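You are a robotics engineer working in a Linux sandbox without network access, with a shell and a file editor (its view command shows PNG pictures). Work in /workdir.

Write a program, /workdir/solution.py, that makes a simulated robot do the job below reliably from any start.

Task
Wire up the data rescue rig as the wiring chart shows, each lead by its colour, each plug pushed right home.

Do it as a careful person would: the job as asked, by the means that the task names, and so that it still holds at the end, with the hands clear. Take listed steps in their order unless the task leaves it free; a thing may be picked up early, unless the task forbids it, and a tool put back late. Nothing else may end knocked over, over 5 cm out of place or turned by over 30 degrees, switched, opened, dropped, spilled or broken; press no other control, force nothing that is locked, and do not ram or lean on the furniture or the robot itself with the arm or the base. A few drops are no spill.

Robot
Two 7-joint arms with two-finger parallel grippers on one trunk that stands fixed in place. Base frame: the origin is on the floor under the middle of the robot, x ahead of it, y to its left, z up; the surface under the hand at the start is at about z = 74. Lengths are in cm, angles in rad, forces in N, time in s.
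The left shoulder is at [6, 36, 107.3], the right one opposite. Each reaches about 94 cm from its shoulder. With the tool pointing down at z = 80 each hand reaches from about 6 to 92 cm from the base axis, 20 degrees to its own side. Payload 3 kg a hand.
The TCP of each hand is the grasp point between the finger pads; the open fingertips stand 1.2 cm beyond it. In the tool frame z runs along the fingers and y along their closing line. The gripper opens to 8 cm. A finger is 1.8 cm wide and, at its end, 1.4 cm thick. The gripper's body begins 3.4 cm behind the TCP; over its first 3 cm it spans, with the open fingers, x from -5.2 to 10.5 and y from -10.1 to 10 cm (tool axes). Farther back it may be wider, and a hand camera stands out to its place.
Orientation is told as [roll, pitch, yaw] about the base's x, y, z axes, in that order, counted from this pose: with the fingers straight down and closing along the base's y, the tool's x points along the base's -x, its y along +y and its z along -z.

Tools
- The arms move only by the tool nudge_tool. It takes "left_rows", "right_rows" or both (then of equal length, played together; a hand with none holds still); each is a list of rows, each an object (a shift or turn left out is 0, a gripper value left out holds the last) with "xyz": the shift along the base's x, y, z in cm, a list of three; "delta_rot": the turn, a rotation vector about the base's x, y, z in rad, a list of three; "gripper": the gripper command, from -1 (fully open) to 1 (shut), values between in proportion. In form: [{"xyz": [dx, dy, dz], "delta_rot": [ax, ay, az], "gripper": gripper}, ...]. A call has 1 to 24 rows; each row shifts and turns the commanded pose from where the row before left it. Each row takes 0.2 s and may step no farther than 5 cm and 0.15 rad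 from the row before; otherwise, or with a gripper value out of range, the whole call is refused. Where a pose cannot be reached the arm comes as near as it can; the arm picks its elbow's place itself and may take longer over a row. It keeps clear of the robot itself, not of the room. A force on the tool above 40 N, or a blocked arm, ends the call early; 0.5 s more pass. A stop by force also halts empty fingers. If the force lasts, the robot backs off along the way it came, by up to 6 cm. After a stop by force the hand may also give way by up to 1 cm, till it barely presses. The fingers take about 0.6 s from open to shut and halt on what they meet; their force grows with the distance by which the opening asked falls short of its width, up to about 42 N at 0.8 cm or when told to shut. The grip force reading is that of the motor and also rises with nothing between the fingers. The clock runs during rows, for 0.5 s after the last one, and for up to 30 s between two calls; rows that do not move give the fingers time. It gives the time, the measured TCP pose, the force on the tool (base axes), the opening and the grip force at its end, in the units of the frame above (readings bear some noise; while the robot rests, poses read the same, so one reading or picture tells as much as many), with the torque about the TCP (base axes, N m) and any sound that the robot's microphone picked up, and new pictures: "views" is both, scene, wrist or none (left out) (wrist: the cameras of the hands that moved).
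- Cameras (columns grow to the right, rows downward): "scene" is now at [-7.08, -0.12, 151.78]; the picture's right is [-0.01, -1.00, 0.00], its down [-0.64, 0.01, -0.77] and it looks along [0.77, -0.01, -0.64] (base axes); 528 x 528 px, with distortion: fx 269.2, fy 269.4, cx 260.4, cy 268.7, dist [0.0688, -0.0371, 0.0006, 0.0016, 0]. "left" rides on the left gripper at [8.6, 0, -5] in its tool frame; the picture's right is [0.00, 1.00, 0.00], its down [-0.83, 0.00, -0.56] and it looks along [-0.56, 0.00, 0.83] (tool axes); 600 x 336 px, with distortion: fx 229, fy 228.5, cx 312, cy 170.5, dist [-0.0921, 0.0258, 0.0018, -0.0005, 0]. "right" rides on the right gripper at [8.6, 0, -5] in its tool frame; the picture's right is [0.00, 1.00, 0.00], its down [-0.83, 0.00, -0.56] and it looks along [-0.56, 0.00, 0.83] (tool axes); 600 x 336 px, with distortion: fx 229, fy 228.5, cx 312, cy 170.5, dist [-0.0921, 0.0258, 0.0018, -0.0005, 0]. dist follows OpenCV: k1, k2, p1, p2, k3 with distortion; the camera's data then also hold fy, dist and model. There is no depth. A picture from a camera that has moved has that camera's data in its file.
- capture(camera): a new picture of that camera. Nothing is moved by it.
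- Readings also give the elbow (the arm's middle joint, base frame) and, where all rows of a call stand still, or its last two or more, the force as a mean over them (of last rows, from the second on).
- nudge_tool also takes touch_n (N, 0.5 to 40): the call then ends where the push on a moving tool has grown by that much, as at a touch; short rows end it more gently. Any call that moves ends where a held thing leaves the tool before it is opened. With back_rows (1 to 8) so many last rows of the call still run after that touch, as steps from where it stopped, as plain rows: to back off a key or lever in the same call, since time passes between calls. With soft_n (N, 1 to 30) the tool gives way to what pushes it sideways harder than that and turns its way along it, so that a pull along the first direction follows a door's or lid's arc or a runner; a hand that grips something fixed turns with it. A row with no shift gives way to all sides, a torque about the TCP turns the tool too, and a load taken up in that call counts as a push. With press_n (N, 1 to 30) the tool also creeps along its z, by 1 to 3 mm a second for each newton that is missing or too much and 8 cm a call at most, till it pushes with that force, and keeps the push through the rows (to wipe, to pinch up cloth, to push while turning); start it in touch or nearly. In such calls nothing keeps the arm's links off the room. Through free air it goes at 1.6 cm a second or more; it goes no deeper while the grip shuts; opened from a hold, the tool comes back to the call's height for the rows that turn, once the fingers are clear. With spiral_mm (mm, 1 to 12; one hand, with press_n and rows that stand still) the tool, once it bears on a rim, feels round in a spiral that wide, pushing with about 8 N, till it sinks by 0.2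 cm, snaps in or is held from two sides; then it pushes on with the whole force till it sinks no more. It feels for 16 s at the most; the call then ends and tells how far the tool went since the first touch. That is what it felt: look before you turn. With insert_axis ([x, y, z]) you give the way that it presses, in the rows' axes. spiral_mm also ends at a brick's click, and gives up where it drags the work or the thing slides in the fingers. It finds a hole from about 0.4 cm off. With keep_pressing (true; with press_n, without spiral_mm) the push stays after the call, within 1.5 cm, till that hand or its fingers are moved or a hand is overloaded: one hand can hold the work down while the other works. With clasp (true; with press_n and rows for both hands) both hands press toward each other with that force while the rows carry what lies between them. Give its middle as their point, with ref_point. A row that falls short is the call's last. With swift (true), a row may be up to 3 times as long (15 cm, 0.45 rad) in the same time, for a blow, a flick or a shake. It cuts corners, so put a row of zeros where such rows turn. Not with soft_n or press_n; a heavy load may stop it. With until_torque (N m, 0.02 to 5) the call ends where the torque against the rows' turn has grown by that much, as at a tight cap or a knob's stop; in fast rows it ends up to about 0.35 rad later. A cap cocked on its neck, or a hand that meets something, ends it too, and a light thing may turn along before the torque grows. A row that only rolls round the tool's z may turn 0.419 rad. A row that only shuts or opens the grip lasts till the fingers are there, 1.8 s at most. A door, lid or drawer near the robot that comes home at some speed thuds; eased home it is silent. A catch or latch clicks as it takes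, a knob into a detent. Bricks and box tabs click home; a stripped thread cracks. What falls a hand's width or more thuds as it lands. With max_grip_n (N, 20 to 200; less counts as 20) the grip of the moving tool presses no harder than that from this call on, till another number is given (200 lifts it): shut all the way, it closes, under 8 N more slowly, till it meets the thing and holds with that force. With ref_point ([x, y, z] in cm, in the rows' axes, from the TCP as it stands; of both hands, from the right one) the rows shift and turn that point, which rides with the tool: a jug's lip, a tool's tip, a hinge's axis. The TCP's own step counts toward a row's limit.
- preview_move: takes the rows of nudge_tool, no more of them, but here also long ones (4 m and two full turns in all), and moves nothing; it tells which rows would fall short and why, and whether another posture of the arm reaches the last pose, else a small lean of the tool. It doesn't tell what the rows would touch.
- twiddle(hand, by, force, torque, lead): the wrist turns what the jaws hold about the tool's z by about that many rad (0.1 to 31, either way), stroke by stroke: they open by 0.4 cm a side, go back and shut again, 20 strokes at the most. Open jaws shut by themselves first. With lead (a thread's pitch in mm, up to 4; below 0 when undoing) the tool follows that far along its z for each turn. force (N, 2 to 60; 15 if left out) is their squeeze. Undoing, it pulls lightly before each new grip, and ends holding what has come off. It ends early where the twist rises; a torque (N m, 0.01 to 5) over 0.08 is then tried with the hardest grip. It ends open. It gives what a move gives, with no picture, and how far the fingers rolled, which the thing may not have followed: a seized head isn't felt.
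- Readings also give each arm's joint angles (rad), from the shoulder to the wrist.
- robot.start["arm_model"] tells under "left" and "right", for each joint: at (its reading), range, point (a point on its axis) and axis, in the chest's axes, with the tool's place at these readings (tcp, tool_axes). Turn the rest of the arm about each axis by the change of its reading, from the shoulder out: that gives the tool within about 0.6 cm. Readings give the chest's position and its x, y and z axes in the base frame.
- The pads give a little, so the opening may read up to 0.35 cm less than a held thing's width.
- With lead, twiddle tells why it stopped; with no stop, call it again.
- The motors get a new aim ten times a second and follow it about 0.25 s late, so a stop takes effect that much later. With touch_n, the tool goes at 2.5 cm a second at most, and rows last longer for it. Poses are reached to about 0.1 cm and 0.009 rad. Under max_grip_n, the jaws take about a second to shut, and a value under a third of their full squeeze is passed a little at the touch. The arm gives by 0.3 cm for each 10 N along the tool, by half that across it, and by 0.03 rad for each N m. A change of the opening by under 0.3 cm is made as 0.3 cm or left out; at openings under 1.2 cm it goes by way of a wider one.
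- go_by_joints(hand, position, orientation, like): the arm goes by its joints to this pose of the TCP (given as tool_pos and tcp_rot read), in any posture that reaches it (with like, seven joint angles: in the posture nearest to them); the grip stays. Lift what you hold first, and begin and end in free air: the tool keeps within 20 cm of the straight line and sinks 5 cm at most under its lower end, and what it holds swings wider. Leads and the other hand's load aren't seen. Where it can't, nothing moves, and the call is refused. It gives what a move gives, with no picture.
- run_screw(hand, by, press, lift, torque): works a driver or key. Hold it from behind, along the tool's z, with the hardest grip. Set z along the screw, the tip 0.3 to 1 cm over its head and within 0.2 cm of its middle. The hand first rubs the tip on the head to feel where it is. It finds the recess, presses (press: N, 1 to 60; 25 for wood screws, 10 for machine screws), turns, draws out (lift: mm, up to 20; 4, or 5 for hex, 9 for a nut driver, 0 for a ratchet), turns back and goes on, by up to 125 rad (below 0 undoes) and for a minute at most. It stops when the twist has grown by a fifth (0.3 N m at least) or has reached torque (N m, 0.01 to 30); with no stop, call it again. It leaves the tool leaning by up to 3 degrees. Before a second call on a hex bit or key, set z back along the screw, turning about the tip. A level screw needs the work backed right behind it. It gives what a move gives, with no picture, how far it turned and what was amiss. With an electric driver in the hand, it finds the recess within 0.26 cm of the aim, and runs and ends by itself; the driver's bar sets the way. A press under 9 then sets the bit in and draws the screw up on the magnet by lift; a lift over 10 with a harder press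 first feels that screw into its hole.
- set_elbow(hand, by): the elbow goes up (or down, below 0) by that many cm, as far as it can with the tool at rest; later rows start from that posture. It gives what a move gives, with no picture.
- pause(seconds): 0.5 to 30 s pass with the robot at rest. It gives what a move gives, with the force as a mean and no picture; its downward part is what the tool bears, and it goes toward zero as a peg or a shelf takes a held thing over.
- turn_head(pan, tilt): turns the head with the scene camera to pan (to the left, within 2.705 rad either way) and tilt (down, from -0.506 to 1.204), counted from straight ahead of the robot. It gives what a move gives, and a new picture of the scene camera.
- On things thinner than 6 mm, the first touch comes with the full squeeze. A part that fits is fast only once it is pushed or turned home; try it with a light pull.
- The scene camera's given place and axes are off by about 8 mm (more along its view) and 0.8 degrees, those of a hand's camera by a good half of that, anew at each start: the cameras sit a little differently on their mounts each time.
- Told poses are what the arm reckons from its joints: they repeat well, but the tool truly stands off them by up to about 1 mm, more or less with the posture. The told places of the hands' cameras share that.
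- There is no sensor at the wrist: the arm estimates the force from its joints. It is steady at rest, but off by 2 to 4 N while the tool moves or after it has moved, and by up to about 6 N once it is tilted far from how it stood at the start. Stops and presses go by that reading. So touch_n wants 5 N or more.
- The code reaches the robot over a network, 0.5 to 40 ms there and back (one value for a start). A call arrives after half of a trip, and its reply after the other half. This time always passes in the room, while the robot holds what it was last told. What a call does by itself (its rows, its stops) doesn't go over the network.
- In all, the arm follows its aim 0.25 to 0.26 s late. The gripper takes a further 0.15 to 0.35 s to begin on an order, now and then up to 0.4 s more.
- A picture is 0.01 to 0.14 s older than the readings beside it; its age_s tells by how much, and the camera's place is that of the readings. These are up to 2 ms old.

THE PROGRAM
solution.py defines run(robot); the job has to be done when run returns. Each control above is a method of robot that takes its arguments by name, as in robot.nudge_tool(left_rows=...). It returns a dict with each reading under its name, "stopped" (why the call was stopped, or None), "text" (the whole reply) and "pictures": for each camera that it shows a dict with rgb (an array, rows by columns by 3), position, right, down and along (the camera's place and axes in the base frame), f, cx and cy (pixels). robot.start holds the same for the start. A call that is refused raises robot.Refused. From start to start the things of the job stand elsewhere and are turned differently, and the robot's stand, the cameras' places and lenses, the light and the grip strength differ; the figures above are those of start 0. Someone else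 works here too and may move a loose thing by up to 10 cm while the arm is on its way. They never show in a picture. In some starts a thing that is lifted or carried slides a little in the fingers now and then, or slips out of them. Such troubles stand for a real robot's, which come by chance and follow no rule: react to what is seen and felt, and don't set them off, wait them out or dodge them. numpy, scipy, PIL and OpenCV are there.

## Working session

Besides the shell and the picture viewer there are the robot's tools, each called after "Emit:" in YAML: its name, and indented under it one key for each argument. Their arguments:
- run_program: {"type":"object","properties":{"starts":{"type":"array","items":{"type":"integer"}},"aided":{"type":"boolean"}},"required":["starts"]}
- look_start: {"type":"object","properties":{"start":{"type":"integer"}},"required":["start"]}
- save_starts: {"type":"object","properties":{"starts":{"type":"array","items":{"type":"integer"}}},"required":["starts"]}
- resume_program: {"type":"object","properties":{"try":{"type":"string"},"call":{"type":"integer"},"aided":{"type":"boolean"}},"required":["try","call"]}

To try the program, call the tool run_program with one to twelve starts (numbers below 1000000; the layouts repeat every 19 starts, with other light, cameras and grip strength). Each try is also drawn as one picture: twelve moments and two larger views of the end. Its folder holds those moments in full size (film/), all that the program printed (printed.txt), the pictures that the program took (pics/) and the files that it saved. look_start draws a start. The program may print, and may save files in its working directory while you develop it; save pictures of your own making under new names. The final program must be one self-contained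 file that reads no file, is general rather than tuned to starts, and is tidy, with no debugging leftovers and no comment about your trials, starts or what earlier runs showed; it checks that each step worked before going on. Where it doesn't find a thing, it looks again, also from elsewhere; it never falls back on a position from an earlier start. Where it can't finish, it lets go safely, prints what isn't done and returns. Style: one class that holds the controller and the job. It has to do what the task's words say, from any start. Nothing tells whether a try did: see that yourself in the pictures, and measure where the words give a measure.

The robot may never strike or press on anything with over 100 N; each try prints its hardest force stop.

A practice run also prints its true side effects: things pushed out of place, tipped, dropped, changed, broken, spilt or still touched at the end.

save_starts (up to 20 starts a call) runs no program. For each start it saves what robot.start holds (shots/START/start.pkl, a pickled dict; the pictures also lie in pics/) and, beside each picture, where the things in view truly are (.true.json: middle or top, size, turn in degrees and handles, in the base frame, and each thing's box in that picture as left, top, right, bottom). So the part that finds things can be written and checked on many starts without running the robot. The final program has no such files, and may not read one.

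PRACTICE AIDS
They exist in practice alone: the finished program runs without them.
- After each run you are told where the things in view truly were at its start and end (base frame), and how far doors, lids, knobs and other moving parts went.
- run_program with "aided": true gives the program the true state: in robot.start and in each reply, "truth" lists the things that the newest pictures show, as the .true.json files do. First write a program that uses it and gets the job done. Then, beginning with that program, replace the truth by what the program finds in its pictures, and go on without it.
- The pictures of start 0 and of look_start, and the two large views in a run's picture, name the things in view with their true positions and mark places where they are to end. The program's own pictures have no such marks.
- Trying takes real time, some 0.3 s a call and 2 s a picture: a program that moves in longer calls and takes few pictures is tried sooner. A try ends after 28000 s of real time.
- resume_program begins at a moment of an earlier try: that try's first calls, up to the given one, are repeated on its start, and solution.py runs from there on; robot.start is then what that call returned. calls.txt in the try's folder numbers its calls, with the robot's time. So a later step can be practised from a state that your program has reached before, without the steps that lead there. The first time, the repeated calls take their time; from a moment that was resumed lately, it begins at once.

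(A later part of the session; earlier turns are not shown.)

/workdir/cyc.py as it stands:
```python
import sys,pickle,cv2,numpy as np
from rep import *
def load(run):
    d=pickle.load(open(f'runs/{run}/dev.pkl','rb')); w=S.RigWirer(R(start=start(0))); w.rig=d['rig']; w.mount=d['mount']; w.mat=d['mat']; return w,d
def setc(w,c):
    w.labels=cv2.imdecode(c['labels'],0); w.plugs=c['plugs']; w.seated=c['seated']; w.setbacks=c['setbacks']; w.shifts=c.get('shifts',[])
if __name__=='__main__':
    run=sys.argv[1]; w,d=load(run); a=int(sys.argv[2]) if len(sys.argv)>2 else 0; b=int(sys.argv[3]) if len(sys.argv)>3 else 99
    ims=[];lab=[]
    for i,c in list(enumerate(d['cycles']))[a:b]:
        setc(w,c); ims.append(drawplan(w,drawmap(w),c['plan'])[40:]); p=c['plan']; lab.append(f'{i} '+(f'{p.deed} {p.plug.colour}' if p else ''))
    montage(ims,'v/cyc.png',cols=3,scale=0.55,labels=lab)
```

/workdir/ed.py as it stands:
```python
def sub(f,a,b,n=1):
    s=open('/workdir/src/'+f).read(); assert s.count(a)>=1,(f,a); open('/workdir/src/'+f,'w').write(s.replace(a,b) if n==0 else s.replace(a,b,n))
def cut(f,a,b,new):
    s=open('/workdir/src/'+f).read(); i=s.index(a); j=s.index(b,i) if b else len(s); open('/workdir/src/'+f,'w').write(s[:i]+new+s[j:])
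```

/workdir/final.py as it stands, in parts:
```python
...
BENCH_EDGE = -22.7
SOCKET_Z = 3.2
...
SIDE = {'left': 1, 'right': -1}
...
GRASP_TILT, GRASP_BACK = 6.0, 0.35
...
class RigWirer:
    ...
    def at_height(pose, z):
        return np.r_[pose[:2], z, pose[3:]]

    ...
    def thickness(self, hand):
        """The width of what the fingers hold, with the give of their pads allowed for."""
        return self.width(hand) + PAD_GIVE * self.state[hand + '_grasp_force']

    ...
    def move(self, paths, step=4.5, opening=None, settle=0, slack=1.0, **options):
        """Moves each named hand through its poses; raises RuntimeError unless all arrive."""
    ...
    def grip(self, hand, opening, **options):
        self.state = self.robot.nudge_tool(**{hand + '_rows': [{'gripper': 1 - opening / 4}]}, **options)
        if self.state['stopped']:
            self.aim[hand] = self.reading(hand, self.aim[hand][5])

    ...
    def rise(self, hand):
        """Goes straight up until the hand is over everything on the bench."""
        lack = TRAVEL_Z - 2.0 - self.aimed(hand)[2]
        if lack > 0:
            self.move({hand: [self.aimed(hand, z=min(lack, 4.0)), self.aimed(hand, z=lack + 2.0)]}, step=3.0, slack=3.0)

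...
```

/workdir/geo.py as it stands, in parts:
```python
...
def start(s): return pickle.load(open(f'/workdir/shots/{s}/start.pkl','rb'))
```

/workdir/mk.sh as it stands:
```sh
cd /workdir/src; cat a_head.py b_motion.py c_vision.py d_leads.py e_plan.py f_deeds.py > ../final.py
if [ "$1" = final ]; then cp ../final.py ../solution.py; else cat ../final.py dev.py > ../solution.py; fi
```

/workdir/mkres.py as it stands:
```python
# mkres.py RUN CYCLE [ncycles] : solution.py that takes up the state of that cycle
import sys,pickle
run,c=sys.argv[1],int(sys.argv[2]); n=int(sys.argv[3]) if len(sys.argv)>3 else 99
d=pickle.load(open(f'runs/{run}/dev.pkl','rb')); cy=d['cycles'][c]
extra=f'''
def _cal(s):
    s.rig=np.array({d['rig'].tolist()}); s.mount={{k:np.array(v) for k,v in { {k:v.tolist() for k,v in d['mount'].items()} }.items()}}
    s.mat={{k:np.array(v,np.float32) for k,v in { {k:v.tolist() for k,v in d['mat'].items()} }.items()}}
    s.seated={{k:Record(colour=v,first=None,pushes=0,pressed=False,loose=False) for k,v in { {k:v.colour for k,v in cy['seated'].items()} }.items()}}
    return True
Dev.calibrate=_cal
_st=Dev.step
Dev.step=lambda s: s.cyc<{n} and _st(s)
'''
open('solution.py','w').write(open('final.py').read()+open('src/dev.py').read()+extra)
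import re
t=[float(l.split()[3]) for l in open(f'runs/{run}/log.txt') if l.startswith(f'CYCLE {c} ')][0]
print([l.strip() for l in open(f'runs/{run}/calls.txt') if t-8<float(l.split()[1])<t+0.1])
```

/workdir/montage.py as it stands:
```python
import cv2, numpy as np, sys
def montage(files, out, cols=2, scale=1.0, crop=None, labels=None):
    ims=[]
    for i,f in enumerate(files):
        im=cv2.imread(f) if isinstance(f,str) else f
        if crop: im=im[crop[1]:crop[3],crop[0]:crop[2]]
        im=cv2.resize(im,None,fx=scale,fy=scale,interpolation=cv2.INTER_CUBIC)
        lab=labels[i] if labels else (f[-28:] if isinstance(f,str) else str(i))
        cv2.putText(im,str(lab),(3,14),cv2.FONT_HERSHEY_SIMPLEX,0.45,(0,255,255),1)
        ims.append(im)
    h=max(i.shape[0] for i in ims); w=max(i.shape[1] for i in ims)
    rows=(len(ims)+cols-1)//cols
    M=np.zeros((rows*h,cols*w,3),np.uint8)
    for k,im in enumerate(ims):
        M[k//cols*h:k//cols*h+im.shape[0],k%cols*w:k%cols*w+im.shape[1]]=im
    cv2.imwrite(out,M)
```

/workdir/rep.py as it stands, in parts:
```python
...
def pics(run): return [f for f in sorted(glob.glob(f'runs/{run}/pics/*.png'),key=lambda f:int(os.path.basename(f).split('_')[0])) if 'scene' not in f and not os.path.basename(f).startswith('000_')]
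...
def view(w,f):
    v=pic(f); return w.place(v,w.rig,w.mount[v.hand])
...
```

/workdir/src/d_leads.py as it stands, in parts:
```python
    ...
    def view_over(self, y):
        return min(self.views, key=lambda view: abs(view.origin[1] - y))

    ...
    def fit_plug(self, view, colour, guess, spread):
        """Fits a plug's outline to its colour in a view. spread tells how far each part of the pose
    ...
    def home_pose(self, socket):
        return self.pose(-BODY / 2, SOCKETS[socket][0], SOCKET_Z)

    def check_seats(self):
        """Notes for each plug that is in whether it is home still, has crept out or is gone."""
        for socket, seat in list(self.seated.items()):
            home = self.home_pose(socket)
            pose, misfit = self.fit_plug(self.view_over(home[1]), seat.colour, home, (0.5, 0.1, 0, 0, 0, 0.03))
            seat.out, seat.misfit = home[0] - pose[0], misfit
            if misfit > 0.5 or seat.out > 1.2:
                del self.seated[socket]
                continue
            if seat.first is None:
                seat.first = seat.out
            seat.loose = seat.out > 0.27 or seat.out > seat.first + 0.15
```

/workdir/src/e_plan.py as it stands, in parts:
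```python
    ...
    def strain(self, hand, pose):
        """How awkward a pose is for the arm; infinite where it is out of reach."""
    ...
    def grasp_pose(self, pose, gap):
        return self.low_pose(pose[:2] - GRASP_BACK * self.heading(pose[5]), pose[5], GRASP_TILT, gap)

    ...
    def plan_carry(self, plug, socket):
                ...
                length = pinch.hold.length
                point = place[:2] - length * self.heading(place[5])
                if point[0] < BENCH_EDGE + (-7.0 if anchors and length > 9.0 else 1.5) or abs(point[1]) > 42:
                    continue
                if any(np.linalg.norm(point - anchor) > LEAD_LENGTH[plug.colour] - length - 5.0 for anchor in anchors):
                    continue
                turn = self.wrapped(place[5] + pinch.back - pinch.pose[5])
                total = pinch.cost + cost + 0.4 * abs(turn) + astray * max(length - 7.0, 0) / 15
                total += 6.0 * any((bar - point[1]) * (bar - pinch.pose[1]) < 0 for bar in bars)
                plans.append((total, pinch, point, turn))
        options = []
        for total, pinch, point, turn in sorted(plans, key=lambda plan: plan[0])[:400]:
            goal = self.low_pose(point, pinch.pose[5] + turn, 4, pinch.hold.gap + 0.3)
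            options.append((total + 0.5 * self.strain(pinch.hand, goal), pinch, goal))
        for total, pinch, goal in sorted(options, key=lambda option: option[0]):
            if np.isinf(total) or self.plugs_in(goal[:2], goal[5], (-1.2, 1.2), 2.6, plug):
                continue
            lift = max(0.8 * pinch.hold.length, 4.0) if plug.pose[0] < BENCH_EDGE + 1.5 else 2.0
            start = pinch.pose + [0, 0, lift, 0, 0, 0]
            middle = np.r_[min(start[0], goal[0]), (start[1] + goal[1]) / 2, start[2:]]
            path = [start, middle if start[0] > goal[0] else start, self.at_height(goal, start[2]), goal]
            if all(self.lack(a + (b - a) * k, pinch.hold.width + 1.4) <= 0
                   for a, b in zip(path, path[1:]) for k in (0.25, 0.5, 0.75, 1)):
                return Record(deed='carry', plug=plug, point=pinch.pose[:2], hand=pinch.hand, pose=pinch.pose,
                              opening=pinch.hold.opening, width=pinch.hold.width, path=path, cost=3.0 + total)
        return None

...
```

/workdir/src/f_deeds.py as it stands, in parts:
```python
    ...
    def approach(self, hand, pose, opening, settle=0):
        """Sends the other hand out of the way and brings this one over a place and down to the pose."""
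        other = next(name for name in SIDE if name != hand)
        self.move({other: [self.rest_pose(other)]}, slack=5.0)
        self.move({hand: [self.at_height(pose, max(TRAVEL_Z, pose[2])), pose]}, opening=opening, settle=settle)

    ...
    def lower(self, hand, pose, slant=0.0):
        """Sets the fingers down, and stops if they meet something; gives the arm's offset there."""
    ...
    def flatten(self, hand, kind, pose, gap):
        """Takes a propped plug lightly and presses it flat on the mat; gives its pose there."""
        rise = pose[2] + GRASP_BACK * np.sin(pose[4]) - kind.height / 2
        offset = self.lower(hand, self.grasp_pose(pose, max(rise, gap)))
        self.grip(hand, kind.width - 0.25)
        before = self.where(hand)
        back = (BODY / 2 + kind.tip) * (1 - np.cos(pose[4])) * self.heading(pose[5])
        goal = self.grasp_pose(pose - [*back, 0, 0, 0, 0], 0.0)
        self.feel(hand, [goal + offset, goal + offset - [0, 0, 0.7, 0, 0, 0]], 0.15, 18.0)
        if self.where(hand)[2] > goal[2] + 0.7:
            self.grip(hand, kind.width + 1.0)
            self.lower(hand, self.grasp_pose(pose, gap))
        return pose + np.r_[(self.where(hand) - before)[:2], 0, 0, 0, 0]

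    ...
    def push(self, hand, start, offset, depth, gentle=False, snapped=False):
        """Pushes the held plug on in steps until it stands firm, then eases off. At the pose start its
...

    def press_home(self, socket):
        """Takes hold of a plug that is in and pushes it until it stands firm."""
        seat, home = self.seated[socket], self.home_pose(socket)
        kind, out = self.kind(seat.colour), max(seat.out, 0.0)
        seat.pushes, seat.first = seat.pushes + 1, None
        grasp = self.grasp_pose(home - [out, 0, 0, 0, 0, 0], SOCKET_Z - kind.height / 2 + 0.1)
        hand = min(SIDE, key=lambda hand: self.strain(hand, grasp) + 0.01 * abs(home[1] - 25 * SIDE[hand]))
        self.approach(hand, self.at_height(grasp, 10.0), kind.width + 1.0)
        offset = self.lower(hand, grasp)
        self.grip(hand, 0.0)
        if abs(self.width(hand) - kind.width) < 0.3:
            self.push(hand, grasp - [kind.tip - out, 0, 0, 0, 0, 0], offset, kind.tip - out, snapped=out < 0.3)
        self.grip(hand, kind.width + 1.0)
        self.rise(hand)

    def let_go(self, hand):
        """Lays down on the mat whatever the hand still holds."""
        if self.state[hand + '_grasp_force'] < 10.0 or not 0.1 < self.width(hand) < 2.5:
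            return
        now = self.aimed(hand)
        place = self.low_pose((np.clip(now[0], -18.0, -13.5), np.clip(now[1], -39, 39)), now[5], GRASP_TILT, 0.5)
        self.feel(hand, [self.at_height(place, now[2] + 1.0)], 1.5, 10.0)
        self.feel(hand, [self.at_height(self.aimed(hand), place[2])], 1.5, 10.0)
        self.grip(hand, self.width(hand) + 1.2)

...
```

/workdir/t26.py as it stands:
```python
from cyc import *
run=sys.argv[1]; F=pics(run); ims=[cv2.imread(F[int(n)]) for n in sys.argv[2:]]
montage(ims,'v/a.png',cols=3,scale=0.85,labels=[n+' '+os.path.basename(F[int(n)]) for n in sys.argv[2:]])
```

```bash
cd /workdir; r=$(ls runs | tail -1); grep "fit pic\|flatten\|grip\|stopped\|push\|TROUB" runs/$r/log.txt | cut -c1-130
```

```text
   fit pic 4 blue guess [-11.6  -22.99   0.5    0.     0.   -49.24] -> [-11.5  -23.25   0.5    0.     0.   -42.73] 0.11
   flatten [-11.63 -23.12   1.09   0.    22.   -42.73]
     grip right 1.65 17.8  
     831.9 right [-11.97 -22.69   1.31   0.    -6.3  -42.78] lag [0. 0. 0.] F [-3.  1.  5.] 1.65 [-0.1  0.5  0.1  2.5 -0.7  0.2  1
     grip right 1.65 17.5  
   fit pic 5 blue guess [-6.2  -7.67  3.16 -0.17  0.4  -0.11] -> [-6.2  -7.58  3.16 -0.17  0.4  -0.11] 0.29
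   fit pic 5 blue guess [-6.2  -7.67  3.16 -0.17  0.4  -0.11] -> [-6.2  -7.59  3.47 -0.17  8.65 -0.11] 0.1
   start push [ -2.59  -7.68   3.68  -0.23 -14.15  -0.02]
   push (True, np.float64(0.8724405505820629))
     grip right 2.74 0.1  
     grip right 0.26 24.7  
     grip right 1.78 0.1  
```

```bash
cd /workdir; sed -n 1,26p runs/021_start66/log.txt | cut -c1-330; python t26.py 021_start66 1 2 3 4 5 6 8 9 10
```

```text
CYCLE 0 t 395.4 pic 0 cpu 0.3 seats r-0.11/0.14 y-0.09/0.10 b-0.12/0.11 y-0.04/0.10 r-0.02/0.12
  plugs [('b', -22.1, -16.9, -42.9, 0.15), ('g', -6.8, -27.3, -68.8, 0.09), ('g', -3.9, 13.0, 58.0, 0.21)]
  PLAN carry blue [-22.13 -16.88   0.5    0.     0.   -42.87] cost 10.6 {'hand': 'left', 'pose': array([ -21.35,   -4.72,    1.31,    0.  ,   -4.  , -143.87]), 'opening': 1.5, 'width': 0.4, 'path': array([-18.51,  -0.09,   1.61,   0.  ,  -4.  , -91.67])}
     399.0 right [-26.6  -47.13  29.98   0.17  -0.4    0.42] lag [0.08 0.08 0.02] F [-1.  0. -1.] 7.99 [-0.9 -0.5  0.3  2.7  0.2  1.  -0.8]  
     403.7 left [ -21.5    -4.6    10.08    0.11   -4.01 -143.68] lag [ 0.15 -0.11 -0.08] F [-1.  1. -0.] 1.55 [ 0.6  0.6  0.4  1.9 -0.2  0.7 -1.5]  
     405.1 left [ -21.48   -4.51    3.92    0.11   -4.01 -143.68] lag [ 0.13 -0.2  -0.01] F [-2.  0. -0.] 1.55 [ 0.6  0.7  0.3  1.9 -0.2  0.6 -1.4]  
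     407.6 left [ -21.33   -4.73    1.35    0.11   -4.01 -143.57] lag [ 0.11 -0.19 -0.05] F [-1.  0. -1.] 1.55 [ 0.6  0.8  0.3  1.9 -0.3  0.5 -1.4]  
     grip left 0.3 25.3  
     422.6 left [-18.58   0.07   1.62   0.    -4.01 -91.77] lag [ 0.07 -0.15 -0.01] F [-2. -0.  1.] 0.3 [ 0.7  0.7  0.2  2.  -0.1  0.4 -0.7]  
     grip left 1.78 0.0  
     425.5 left [-18.57   0.1   16.     0.    -4.01 -91.77] lag [ 0.06 -0.18  0.  ] F [-1.  1. -0.] 1.78 [ 0.7  0.4  0.2  2.1 -0.   0.7 -0.7]  
   again dock DATA 0.07207408944376481 True
     435.3 left [-26.45  67.11  29.98   0.     0.17  -0.21] lag [-0.1  -0.16  0.02] F [ 1.  1. -0.] 7.95 [ 0.  -0.6 -0.6  2.6 -0.4  1.  -0.3]  
     437.2 right [-1.78  6.26 10.01  0.11 -6.02  0.25] lag [-0.04  0.04 -0.01] F [-3. -0.  1.] 2.74 [-0.   0.7  0.6  1.9 -0.7  0.7  1. ]  
     438.4 right [-1.8   6.25  6.66  0.11 -6.02  0.25] lag [-0.02  0.05  0.03] F [-0.  0.  0.] 2.74 [ 0.   0.7  0.6  1.9 -0.7  0.6  1. ]  
     440.9 right [-1.89  6.42  4.32  0.   -6.02  0.25] lag [ 0.05 -0.08 -0.2 ] F [-2. -0.  5.] 2.77 [ 0.   0.8  0.5  1.8 -0.7  0.6  1. ]  
  TROUBLE the right hand did not get down to its place
     442.4 right [-1.88  6.25 15.97  0.11 -6.07  0.13] lag [0.04 0.09 0.03] F [-2. -1. -0.] 2.74 [-0.1  0.6  0.7  1.9 -0.6  0.8  0.9]  
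CYCLE 1 t 448.5 pic 8 cpu 0.5 seats r-0.09/0.14 y-0.09/0.10 b0.27/0.12 y-0.04/0.10 r-0.02/0.13
  plugs [('b', -20.5, -8.2, -159.5, 0.09), ('g', -6.8, -27.3, -68.8, 0.08), ('g', -3.9, 13.0, 57.3, 0.22)]
  PLAN grasp blue [ -20.54   -8.18    0.5     0.      0.   -159.52] cost 1.1 {'socket': 'cloner SOURCE', 'hand': 'right', 'gap': 0.15, 'draw': None, 'covered': np.False_}
     454.4 left [-26.52  67.19  30.02   0.11   0.11  -0.21] lag [-0.03 -0.24 -0.02] F [-0.  0. -0.] 7.95 [ 0.1 -0.6 -0.6  2.6 -0.4  1.1 -0.3]  
     461.7 right [-23.9   -9.52   8.94   0.29   9.8  200.91] lag [0.08 0.11 0.06] F [-1.  0.  2.] 2.74 [ 0.1  0.1  0.2  2.9 -0.6  0.  -2.6]  
   fit pic 12 blue guess [ -20.54   -8.18    0.5     0.      0.   -159.52] -> [ -20.47   -8.35    0.5     0.      0.   -159.1 ] 0.09
     463.3 right [-20.24  -8.42   8.99   0.11  -6.19 200.91] lag [0.1  0.19 0.01] F [-2. -1.  1.] 2.74 [-0.1  0.2  0.5  2.6 -0.2  0.5 -2.9]  
     464.5 right [-20.15  -8.34   3.98   0.23  -6.13 200.91] lag [0.01 0.11 0.06] F [-1. -0.  0.] 2.74 [-0.   0.3  0.4  2.6 -0.4  0.4 -2.8]  
```

View /workdir/v/a.png

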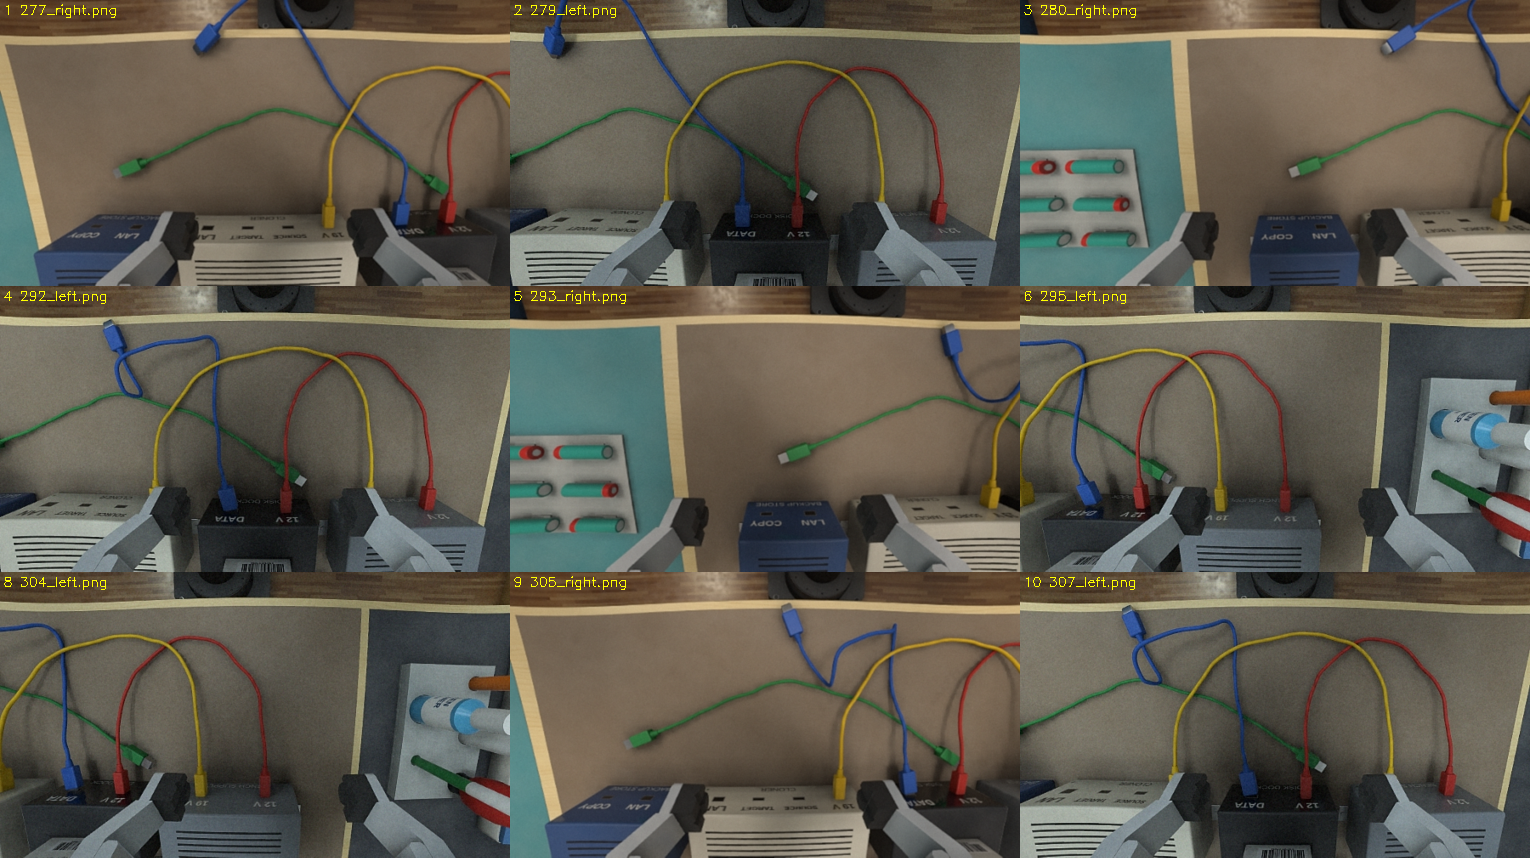

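```bash
cd /workdir; cat > e1.py <<'E'
from ed import *
sub('f_deeds.py','rise = pose[2] + GRASP_BACK * np.sin(pose[4]) - kind.height / 2','rise = pose[2] + GRASP_BACK * np.sin(pose[4]) - kind.height / 2 + 0.25')
sub('f_deeds.py','self.grasp_pose(pose, max(rise, gap))','self.grasp_pose(pose, rise)')
cut('f_deeds.py','    def press_home(self','    def let_go(self','''    def press_home(self, socket):
        """Takes hold of a plug that is in, which sets it straight, and pushes it until it stands firm."""
        seat, home = self.seated[socket], self.home_pose(socket)
        kind, out = self.kind(seat.colour), max(seat.out, 0.0)
        seat.pushes += 1
        grasp = self.grasp_pose(home - [out, 0, 0, 0, 0, 0], SOCKET_Z - kind.height / 2 + 0.1)
        aside = np.array([0, np.clip(seat.aside, -0.5, 0.5) * seat.loose, 0, 0, 0, 0])
        hand = min(SIDE, key=lambda hand: self.strain(hand, grasp) + 0.01 * abs(home[1] - 25 * SIDE[hand]))
        self.approach(hand, self.at_height(grasp, 10.0), kind.width + (1.8 if seat.loose or seat.pushes > 1 else 1.0))
        offset = self.lower(hand, grasp + aside)
        if aside.any():
            self.move({hand: [grasp + offset]}, step=0.3)
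        self.grip(hand, 0.0)
        if abs(self.thickness(hand) - kind.width) < 0.3:
            self.push(hand, grasp - [kind.tip - out, 0, 0, 0, 0, 0], offset, kind.tip - out, snapped=out < 0.3)
            seat.first = None
        self.grip(hand, kind.width + 1.0)
        self.rise(hand)

''')
sub('d_leads.py','seat.out, seat.misfit = home[0] - pose[0], misfit','seat.out, seat.aside, seat.misfit = home[0] - pose[0], pose[1] - home[1], misfit')
sub('d_leads.py','seat.loose = seat.out > 0.27 or seat.out > seat.first + 0.15','seat.loose = seat.out > min(0.27, seat.first + 0.15) or abs(pose[5]) > 0.14')
sub('e_plan.py','''            path = [start, middle if start[0] > goal[0] else start, self.at_height(goal, start[2]), goal]
''','''            path = [start, middle if start[0] > goal[0] else start, self.at_height(goal, start[2])]
            for anchor in anchors:
                tether = max(np.linalg.norm(pose[:2] - anchor) for pose in (start, goal)) + 0.3
                radius = np.sqrt(max(tether ** 2 - (start[2] - SOCKET_Z) ** 2, tether ** 2 / 3))
                for pose in path:
                    pose[:2] = anchor + (pose[:2] - anchor) * min(radius / np.linalg.norm(pose[:2] - anchor), 1)
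            path.append(goal)
''')
sub('e_plan.py','''                total += 6.0 * any((bar - point[1]) * (bar - pinch.pose[1]) < 0 for bar in bars)
''','''                total += 6.0 * any((bar - point[1]) * (bar - pinch.pose[1]) < 0 for bar in bars)
                total += 0.7 * max(BENCH_EDGE + 1.5 - point[0], 0)
''')
E
python e1.py; bash mk.sh; cat t22.py; python t22.py $(cd runs; ls -d 01[56]_* 021*) 2>&1 | cut -c1-220 | tail -20
cat > t29.py <<'E'
from cyc import *
res=[]
for run in sys.argv[1:]:
    w,d=load(run); F=pics(run)
    for i,c in list(enumerate(d['cycles']))[1::3]:
        w.views=[view(w,F[c['pic']+k]) for k in range(4)]
        for k,s in c['seated'].items():
            h=w.home_pose(k); p,m=w.fit_plug(w.view_over(h[1]),s.colour,h,(0.5,0.1,0,0,0,0.03)); res.append((p[1]-h[1],np.degrees(p[5])))
            if abs(res[-1][1])>5: print(run,i,k,np.round(res[-1],2),round(s.out,2))
print(len(res),np.percentile(res,[0,1,50,99,100],axis=0).T)
E
python t29.py $(cd runs; ls -d 01[56]_* 021*)
```

```text
from cyc import *
import old_final as O, time, copy
def desc(p): return 'None' if p is None else '%s-%s(%.0f,%.0f)%s %.1f'%('d' if getattr(p,'draw',None) is not None else p.deed[0],p.plug.colour[0],*p.plug.pose[:2],'@(%.0f,%.0f)'%tuple(p.point)+('>(%.0f,%.0f)'%tuple(p.path[-1][:2]) if p.deed=='carry' else '') if p.deed!='grasp' else '',p.cost)
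n=m=0
for run in sys.argv[1:]:
    w,d=load(run); F=pics(run)
    for i,c in enumerate(d['cycles']):
        if run=='014_start40' and 13<i<37 or c['plan'] is None: continue
        setc(w,c); w.views=[view(w,f) for f in F[c['pic']:c['pic']+4]]; t=time.time(); w.chart_mat(); p=w.choose(); n+=1
        q=c['plan']
        if p is None or p.deed!=q.deed or np.linalg.norm(p.point-q.point)>2 or p.deed=='carry' and np.linalg.norm(p.path[-1][:2]-q.path[-1][:2])>2 or (getattr(p,'draw',None) is None)!=(getattr(q,'draw',None) is None): m+=1; print(run[9:],i,desc(q),'->',desc(p),'%.1fs'%(time.time()-t),flush=True)
print(n,m)
75 8 r-y(-3,29)@(-3,16) 10.7 -> r-y(-3,29)@(-3,10) 10.6 1.5s
75 15 c-r(-18,-7)@(-14,9)>(-13,27) 8.5 -> c-y(-5,-1)@(-9,1)>(-14,0) 5.1 1.8s
75 17 c-y(-4,3)@(-21,21)>(-21,26) 10.3 -> r-y(-4,3)@(-7,9) 11.3 1.5s
75 18 c-y(-6,5)@(-21,25)>(-21,24) 10.7 -> c-y(-6,5)@(-10,10)>(-18,5) 12.3 1.5s
75 19 c-y(-6,5)@(-21,23)>(-21,23) 11.3 -> c-y(-6,5)@(-9,10)>(-18,5) 19.8 1.5s
75 20 c-y(-5,5)@(-21,22)>(-21,22) 12.2 -> c-y(-5,5)@(-10,10)>(-18,6) 20.1 1.5s
75 21 c-y(-5,5)@(-21,21)>(-21,22) 12.7 -> c-y(-5,5)@(-9,9)>(-18,5) 21.4 1.5s
75 22 c-y(-5,5)@(-21,20)>(-21,21) 13.3 -> c-y(-5,5)@(-21,20)>(-22,27) 21.9 1.5s
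75 23 c-y(-6,6)@(-20,19)>(-21,20) 14.0 -> c-y(-6,6)@(-20,19)>(-22,25) 21.0 1.5s
75 24 c-y(-6,7)@(-18,17)>(-21,20) 19.9 -> c-y(-6,7)@(-20,18)>(-21,23) 20.4 1.4s
75 25 c-y(-6,8)@(-20,18)>(-21,19) 15.1 -> c-y(-6,8)@(-20,18)>(-21,34) 16.4 1.5s
75 27 c-y(-8,10)@(-20,19)>(-21,24) 16.1 -> c-y(-8,10)@(-20,19)>(-23,29) 18.7 1.5s
75 28 c-y(-11,12)@(-21,22)>(-20,25) 16.4 -> c-y(-11,12)@(-20,21)>(-20,29) 17.5 1.4s
75 29 c-y(-12,13)@(-21,24)>(-18,25) 16.8 -> c-y(-12,13)@(-21,24)>(-15,32) 17.1 1.5s
75 30 c-y(-12,13)@(-20,26)>(-18,26) 18.2 -> c-y(-12,13)@(-20,25)>(-21,29) 19.9 1.4s
75 32 c-y(-11,12)@(-21,23)>(-20,26) 18.8 -> c-y(-11,12)@(-20,22)>(-19,29) 20.4 1.4s
75 33 c-y(-12,14)@(-21,25)>(-18,25) 19.2 -> c-y(-12,14)@(-20,23)>(-15,28) 20.2 1.4s
66 9 c-b(-6,-24)@(-9,-15)>(-24,-14) 8.3 -> c-b(-6,-24)@(-9,-15)>(-14,-13) 8.6 1.3s
72 4 c-y(-13,-21)@(-13,-4)>(-22,8) 9.7 -> c-y(-13,-21)@(-13,-4)>(-13,11) 9.8 2.4s
334 25
021_start66 1 dock DATA [-0.33  8.65] 0.27
554 [[-0.332 -0.11  -0.01   0.186  0.202]
 [-1.572 -1.312 -0.059  2.068  8.652]]
```

```bash
cd /workdir; sed -i 's/abs(pose\[5\]) > 0.14/abs(pose[5]) > 0.1/' src/d_leads.py; bash mk.sh; python mkres.py 021_start66 0 1; awk '$2>422 && $2<430' runs/021_start66/calls.txt
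```

```text
['238 387.8 s nudge_tool', '239 393.4 s nudge_tool', '240 393.5 s capture', '241 393.5 s capture', '242 395.4 s nudge_tool', '243 395.4 s capture']
251 422.6 s nudge_tool
252 423.8 s nudge_tool
253 425.5 s nudge_tool
254 428.9 s nudge_tool
255 428.9 s capture
256 428.9 s capture
```

Emit:
resume_program:
  try: "021_start66"
  call: 253

```text
start 66: the program ran to its end; ended at 506 s after 53 calls; force stops 0; side effects: none; picture: runs/023_start66/film.png
truly, at the start (base frame, cm): red lead middle [50.9, 6.2, 74.5]; red plug middle [57.8, 27.1, 74.6], turned -15.0 degrees; red plug middle [46.3, -15.1, 74.6], turned 180.0 degrees; yellow lead middle [45.3, -1.9, 74.3]; yellow plug middle [46.5, 23.6, 74.6], turned -3.0 degrees; yellow plug middle [44.1, -27.4, 74.6], turned 177.0 degrees; blue lead middle [47.2, -14.4, 74.3]; blue plug middle [37.6, 2.7, 72.3], turned 66.0 degrees; blue plug middle [47.0, -35.5, 74.5], turned 167.0 degrees; green lead middle [58.8, -16.5, 74.3]; green plug middle [60.6, 5.7, 74.6], turned -5.0 degrees; green plug middle [57.0, -38.6, 74.6], turned 175.0 degrees; lithium cell middle [56.5, -64.7, 75.3], turned -90.0 degrees; lithium cell middle [61.7, -64.7, 75.3], turned 90.0 degrees; lithium cell middle [66.9, -64.7, 75.3], turned -90.0 degrees; lithium cell middle [56.5, -74.3, 75.3], turned 90.0 degrees
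truly, at the end (base frame, cm): red lead middle [51.2, 11.3, 75.5]; red plug middle [62.2, 20.3, 77.2], turned -90.0 degrees; red plug middle [62.2, 2.7, 77.2], turned -90.0 degrees; yellow lead middle [50.3, 0.3, 75.4]; yellow plug middle [62.2, 12.7, 77.2], turned -90.0 degrees; yellow plug middle [62.2, -12.8, 77.2], turned -90.0 degrees; blue lead middle [56.8, -15.1, 76.8]; blue plug middle [62.2, -17.6, 77.2], turned 90.0 degrees; blue plug middle [62.2, -3.7, 77.3], turned -90.0 degrees; green lead middle [53.0, -16.7, 74.3]; green plug middle [59.8, 3.3, 74.6], turned -32.0 degrees; green plug middle [56.7, -37.5, 74.6], turned -159.0 degrees; soft brush middle [50.0, 46.3, 79.9], turned -90.0 degrees; swab tube middle [56.6, 46.3, 79.7], turned -90.0 degrees; screen cleaner middle [53.3, 39.7, 79.6], turned -90.0 degrees; lithium cell middle [56.5, -64.7, 75.3], turned -90.0 degrees
Not done: green into cloner LAN, green into store LAN
 A0.34 0:g-b.
```

```bash
cd /workdir; r=$(ls runs | tail -1); head -22 runs/$r/log.txt | cut -c1-130; python mkres.py 021_start66 0 2
```

```text
   again dock DATA 0.08459685158596297 True
     434.7 left [-26.57  66.93  30.     0.11   0.17  -0.1 ] lag [0.02 0.02 0.  ] F [ 1. -1.  1.] 7.95 [ 0.  -0.6 -0.6  2.6 -0.4  1
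     436.8 right [-1.85  6.35  9.99  0.11 -6.19 -0.15] lag [ 0.02 -0.05  0.01] F [-1. -1.  1.] 3.46 [-0.   0.7  0.6  1.9 -0.7  0.7
     437.9 right [-1.93  5.81  6.7   0.11 -6.19 -0.15] lag [ 0.1   0.03 -0.01] F [-1.  0.  1.] 3.46 [ 0.   0.7  0.5  1.9 -0.7  0.6
     440.4 right [-1.75  5.89  4.11  0.11 -6.19 -0.15] lag [ 0.01 -0.02 -0.03] F [-2. -0. -0.] 3.46 [ 0.   0.8  0.5  1.9 -0.7  0.6
     441.4 right [-1.81  6.32  4.11  0.   -6.19 -0.15] lag [ 0.07  0.01 -0.03] F [-2. -1.  1.] 3.46 [ 0.   0.8  0.5  1.8 -0.7  0.6
     grip right 1.62 25.3  
   start push [-2.65  6.3   4.09  0.   -6.    0.  ]
     443.4 right [-1.82  6.3   4.09  0.   -6.02 -0.15] lag [ 0.33  0.03 -0.01] F [-10.  -2.   3.] 1.62 [ 0.   0.8  0.5  1.8 -0.7  
     444.4 right [-1.61  6.31  4.08 -0.11 -6.02 -0.27] lag [ 0.37  0.02 -0.  ] F [-11.  -4.   3.] 1.62 [ 0.   0.8  0.5  1.8 -0.7  
     445.3 right [-1.51  6.32  4.08 -0.17 -5.9  -0.04] lag [ 0.52  0.01 -0.  ] F [-17.  -5.   4.] 1.62 [ 0.   0.8  0.5  1.8 -0.8  
     446.3 right [-1.49  6.31  4.08 -0.29 -5.79 -0.04] lag [ 0.75  0.02 -0.  ] F [-23.  -7.   6.] 1.62 [ 0.   0.8  0.5  1.8 -0.8  
     447.2 right [-1.49  6.31  4.08 -0.17 -6.02 -0.1 ] lag [ 0.35  0.02 -0.  ] F [-15.  -5.   3.] 1.62 [ 0.   0.8  0.5  1.8 -0.8  
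   push (np.True_, np.float64(1.1587444792660777))
     grip right 2.74 0.1  
     450.1 right [-1.17  6.26 15.92 -0.17 -6.07  0.02] lag [0.03 0.07 0.08] F [-1. -1.  1.] 2.74 [-0.1  0.6  0.6  1.9 -0.6  0.8  0
CYCLE 0 t 454.8 pic 4 cpu 0.6 seats r-0.12/0.14 y-0.11/0.10 b-0.16/0.13 y-0.07/0.10 r-0.03/0.13
  plugs [('b', -20.6, -8.2, -159.4, 0.1), ('g', -6.8, -27.3, -68.9, 0.09), ('g', -3.8, 13.0, 58.2, 0.22)]
  PLAN grasp blue [ -20.55   -8.16    0.5     0.      0.   -159.43] cost 1.1 {'socket': 'cloner SOURCE', 'hand': 'right', 'gap': 0
     460.0 left [-26.61  66.93  30.02  -0.23  -0.11  -0.1 ] lag [ 0.06  0.02 -0.02] F [-0.  0. -0.] 7.95 [ 0.1 -0.6 -0.6  2.6 -0.4
     467.6 right [-23.68  -9.53   8.99  -0.06  10.08 200.39] lag [-0.15  0.14  0.01] F [-2. -1.  1.] 2.74 [ 0.1  0.1  0.2  2.9 -0.
   fit pic 8 blue guess [ -20.55   -8.16    0.5     0.      0.   -159.43] -> [ -20.52   -8.37    0.5     0.      0.   -159.03] 0.0
['238 387.8 s nudge_tool', '239 393.4 s nudge_tool', '240 393.5 s capture', '241 393.5 s capture', '242 395.4 s nudge_tool', '243 395.4 s capture']
```

Emit:
resume_program:
  try: "016_start66"
  call: 238

```text
start 66: the program ran to its end; ended at 467 s after 46 calls; force stops 0; side effects: none; picture: runs/024_start66/film.png
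truly, at the start (base frame, cm): red lead middle [50.9, 6.2, 74.5]; red plug middle [57.8, 27.1, 74.6], turned -15.0 degrees; red plug middle [46.3, -15.1, 74.6], turned 180.0 degrees; yellow lead middle [45.3, -1.9, 74.3]; yellow plug middle [46.5, 23.6, 74.6], turned -3.0 degrees; yellow plug middle [44.1, -27.4, 74.6], turned 177.0 degrees; blue lead middle [47.2, -14.4, 74.3]; blue plug middle [37.6, 2.7, 72.3], turned 66.0 degrees; blue plug middle [47.0, -35.5, 74.5], turned 167.0 degrees; green lead middle [58.8, -16.5, 74.3]; green plug middle [60.6, 5.7, 74.6], turned -5.0 degrees; green plug middle [57.0, -38.6, 74.6], turned 175.0 degrees; lithium cell middle [56.5, -64.7, 75.3], turned -90.0 degrees; lithium cell middle [61.7, -64.7, 75.3], turned 90.0 degrees; lithium cell middle [66.9, -64.7, 75.3], turned -90.0 degrees; lithium cell middle [56.5, -74.3, 75.3], turned 90.0 degrees
truly, at the end (base frame, cm): red lead middle [51.2, 11.3, 75.5]; red plug middle [62.2, 20.3, 77.2], turned -90.0 degrees; red plug middle [62.2, 2.7, 77.2], turned -90.0 degrees; yellow lead middle [50.2, 0.4, 75.4]; yellow plug middle [62.2, 12.7, 77.2], turned -90.0 degrees; yellow plug middle [62.2, -12.8, 77.2], turned -90.0 degrees; blue lead middle [52.2, -13.0, 75.9]; blue plug middle [62.2, -17.6, 77.2], turned -90.0 degrees; blue plug middle [62.2, -3.7, 77.2], turned -90.0 degrees; green lead middle [52.0, -16.9, 74.3]; green plug middle [59.8, 3.4, 74.6], turned -35.0 degrees; green plug middle [50.9, -38.8, 74.6], turned -169.0 degrees; soft brush middle [50.0, 46.3, 79.9], turned -90.0 degrees; swab tube middle [56.6, 46.3, 79.7], turned -90.0 degrees; screen cleaner middle [53.3, 39.7, 79.6], turned -90.0 degrees; lithium cell middle [56.5, -64.7, 75.3],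 turned -90.0 degrees
Not done: green into cloner LAN, green into store LAN
 0:g-bF. 1:r-g
```

```bash
cd /workdir; ls shots | tr '\n' ' '; ls shots/0 shots/0/pics; python - <<'E'
import json,glob
t=json.load(open(glob.glob('/workdir/shots/0/pics/*scene*.true.json')[0]))
T=t if isinstance(t,list) else t.get('things',t)
for x in T: print({k:x[k] for k in x if k in('name','centre','box','size')})
E
```

```text
0 1 10 11 12 13 14 15 16 17 18 2 3 4 5 6 7 8 9 shots/0:
pics
start.pkl

shots/0/pics:
000_left.json
000_left.png
000_left.true.json
000_right.json
000_right.png
000_right.true.json
000_scene.json
000_scene.png
000_scene.true.json
{'name': 'red lead', 'centre': [58.3, 14.7, 74.3], 'box': [164, 310, 271, 316]}
{'name': 'red plug', 'centre': [57.6, 36.7, 74.6], 'size': [1.2, 1.2, 4.6], 'box': [151, 313, 164, 317]}
{'name': 'red plug', 'centre': [59.1, -7.3, 74.6], 'size': [1.2, 1.2, 4.6], 'box': [271, 308, 284, 312]}
{'name': 'yellow lead', 'centre': [47.4, 7.7, 74.3], 'box': [165, 334, 304, 342]}
{'name': 'yellow plug', 'centre': [46.6, 33.2, 74.6], 'size': [1.2, 1.2, 4.6], 'box': [152, 338, 166, 344]}
{'name': 'yellow plug', 'centre': [48.3, -17.8, 74.6], 'size': [1.2, 1.2, 4.6], 'box': [303, 332, 317, 336]}
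{'name': 'blue lead', 'centre': [53.2, -3.2, 74.2], 'box': [212, 322, 323, 325]}
{'name': 'blue plug', 'centre': [53.5, 18.8, 74.5], 'size': [1.7, 1.0, 4.6], 'box': [199, 321, 212, 326]}
{'name': 'blue plug', 'centre': [53.0, -25.2, 74.5], 'size': [1.7, 1.0, 4.6], 'box': [323, 320, 337, 325]}
{'name': 'green lead', 'centre': [55.4, -16.5, 74.3], 'box': [249, 316, 359, 321]}
{'name': 'green plug', 'centre': [55.1, 5.7, 74.6], 'size': [1.5, 1.3, 5.0], 'box': [235, 316, 249, 322]}
{'name': 'green plug', 'centre': [55.8, -38.7, 74.6], 'size': [1.5, 1.3, 5.0], 'box': [358, 314, 373, 319]}
{'name': 'cleaning pen', 'centre': [59.9, 49.7, 80.3], 'size': [1.3, 1.3, 11.8], 'box': [110, 287, 124, 311]}
{'name': 'screen cleaner', 'centre': [53.3, 49.7, 79.6], 'size': [3.4, 3.4, 10.4], 'box': [102, 304, 121, 328]}
{'name': 'swab tube', 'centre': [56.6, 56.3, 79.7], 'size': [2.3, 2.3, 10.6], 'box': [85, 296, 104, 319]}
{'name': 'soft brush', 'centre': [50.0, 56.3, 79.9], 'size': [2.1, 2.1, 11.0], 'box': [75, 311, 94, 334]}
```

View /workdir/start0/pics/000_scene.png

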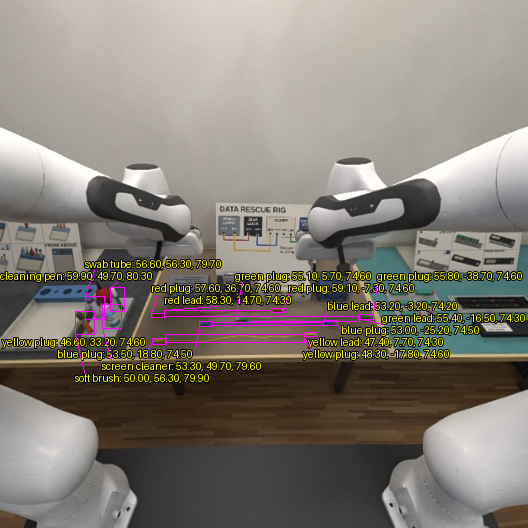

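```bash
cd /workdir; ls runs/016_start70/film | tail -5; python - <<'E'
import cv2,glob
from montage import montage
f=sorted(glob.glob('runs/016_start70/film/*'))
for x in f[-3:]: print(x,cv2.imread(x).shape)
ims=[cv2.imread(x) for x in f[-3:]]
ims=[cv2.resize(i,(500,500*i.shape[0]//i.shape[1])) for i in ims]
cv2.imwrite('v/a.png',cv2.hconcat([cv2.copyMakeBorder(i,0,520-i.shape[0],0,0,0) for i in ims]))
E
```

```text
07_325s.png
08_451s.png
09_626s.png
10_695s.png
11_808s.png
runs/016_start70/film/09_626s.png (400, 640, 3)
runs/016_start70/film/10_695s.png (400, 640, 3)
runs/016_start70/film/11_808s.png (400, 640, 3)
```

View /workdir/v/a.png

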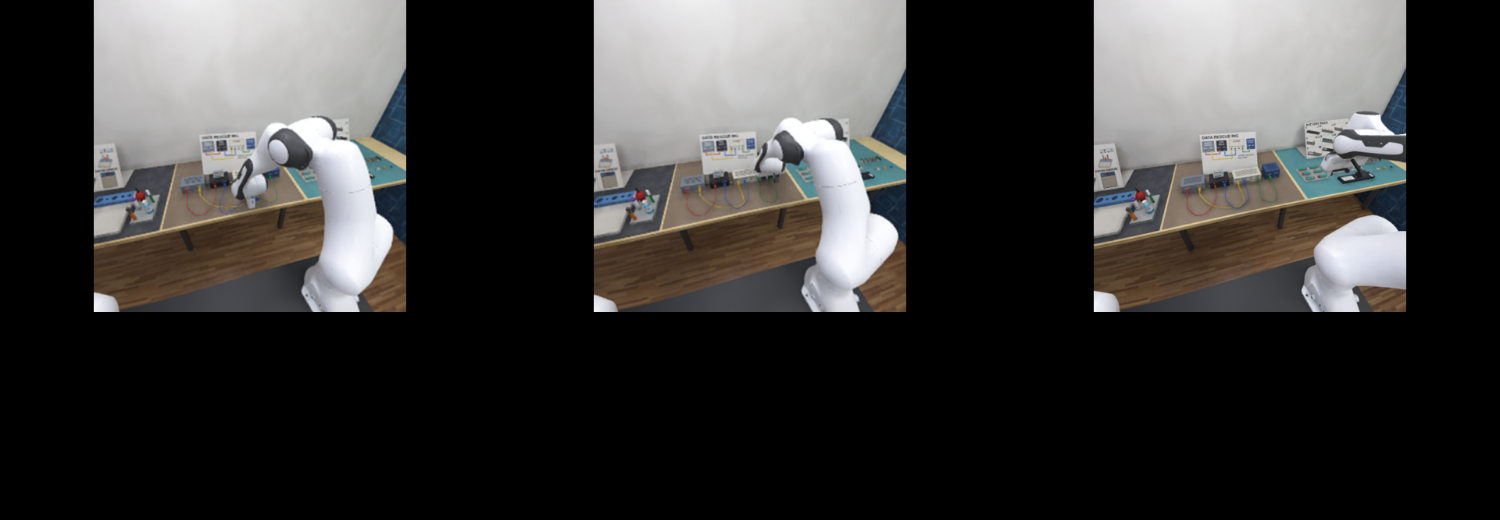

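```bash
cd /workdir; python - <<'E'
import cv2,glob,numpy as np
from montage import montage
t=cv2.imread(sorted(glob.glob('runs/016_start70/film/*'))[-1])[168:212,256:330]
ims=[];lab=[]
for s in range(57,76):
    r=glob.glob(f'runs/01[56]_start{s}')[0]; im=cv2.imread(sorted(glob.glob(r+'/film/*'))[-1])
    best=max(((cv2.minMaxLoc(cv2.matchTemplate(im,cv2.warpAffine(t,cv2.getRotationMatrix2D((37,22),a,1),(74,44),borderMode=1),cv2.TM_CCOEFF_NORMED))[1::2],a) for a in (-8,-4,0,4)))
    x,y=best[0][1]; ims.append(cv2.resize(im[y-3:y+55,x-4:x+80],None,fx=3.6,fy=3.6,interpolation=cv2.INTER_CUBIC)); lab.append(str(s%19))
montage(ims,'v/a.png',cols=5,scale=1,labels=lab)
E
```

```text
(no output)
```

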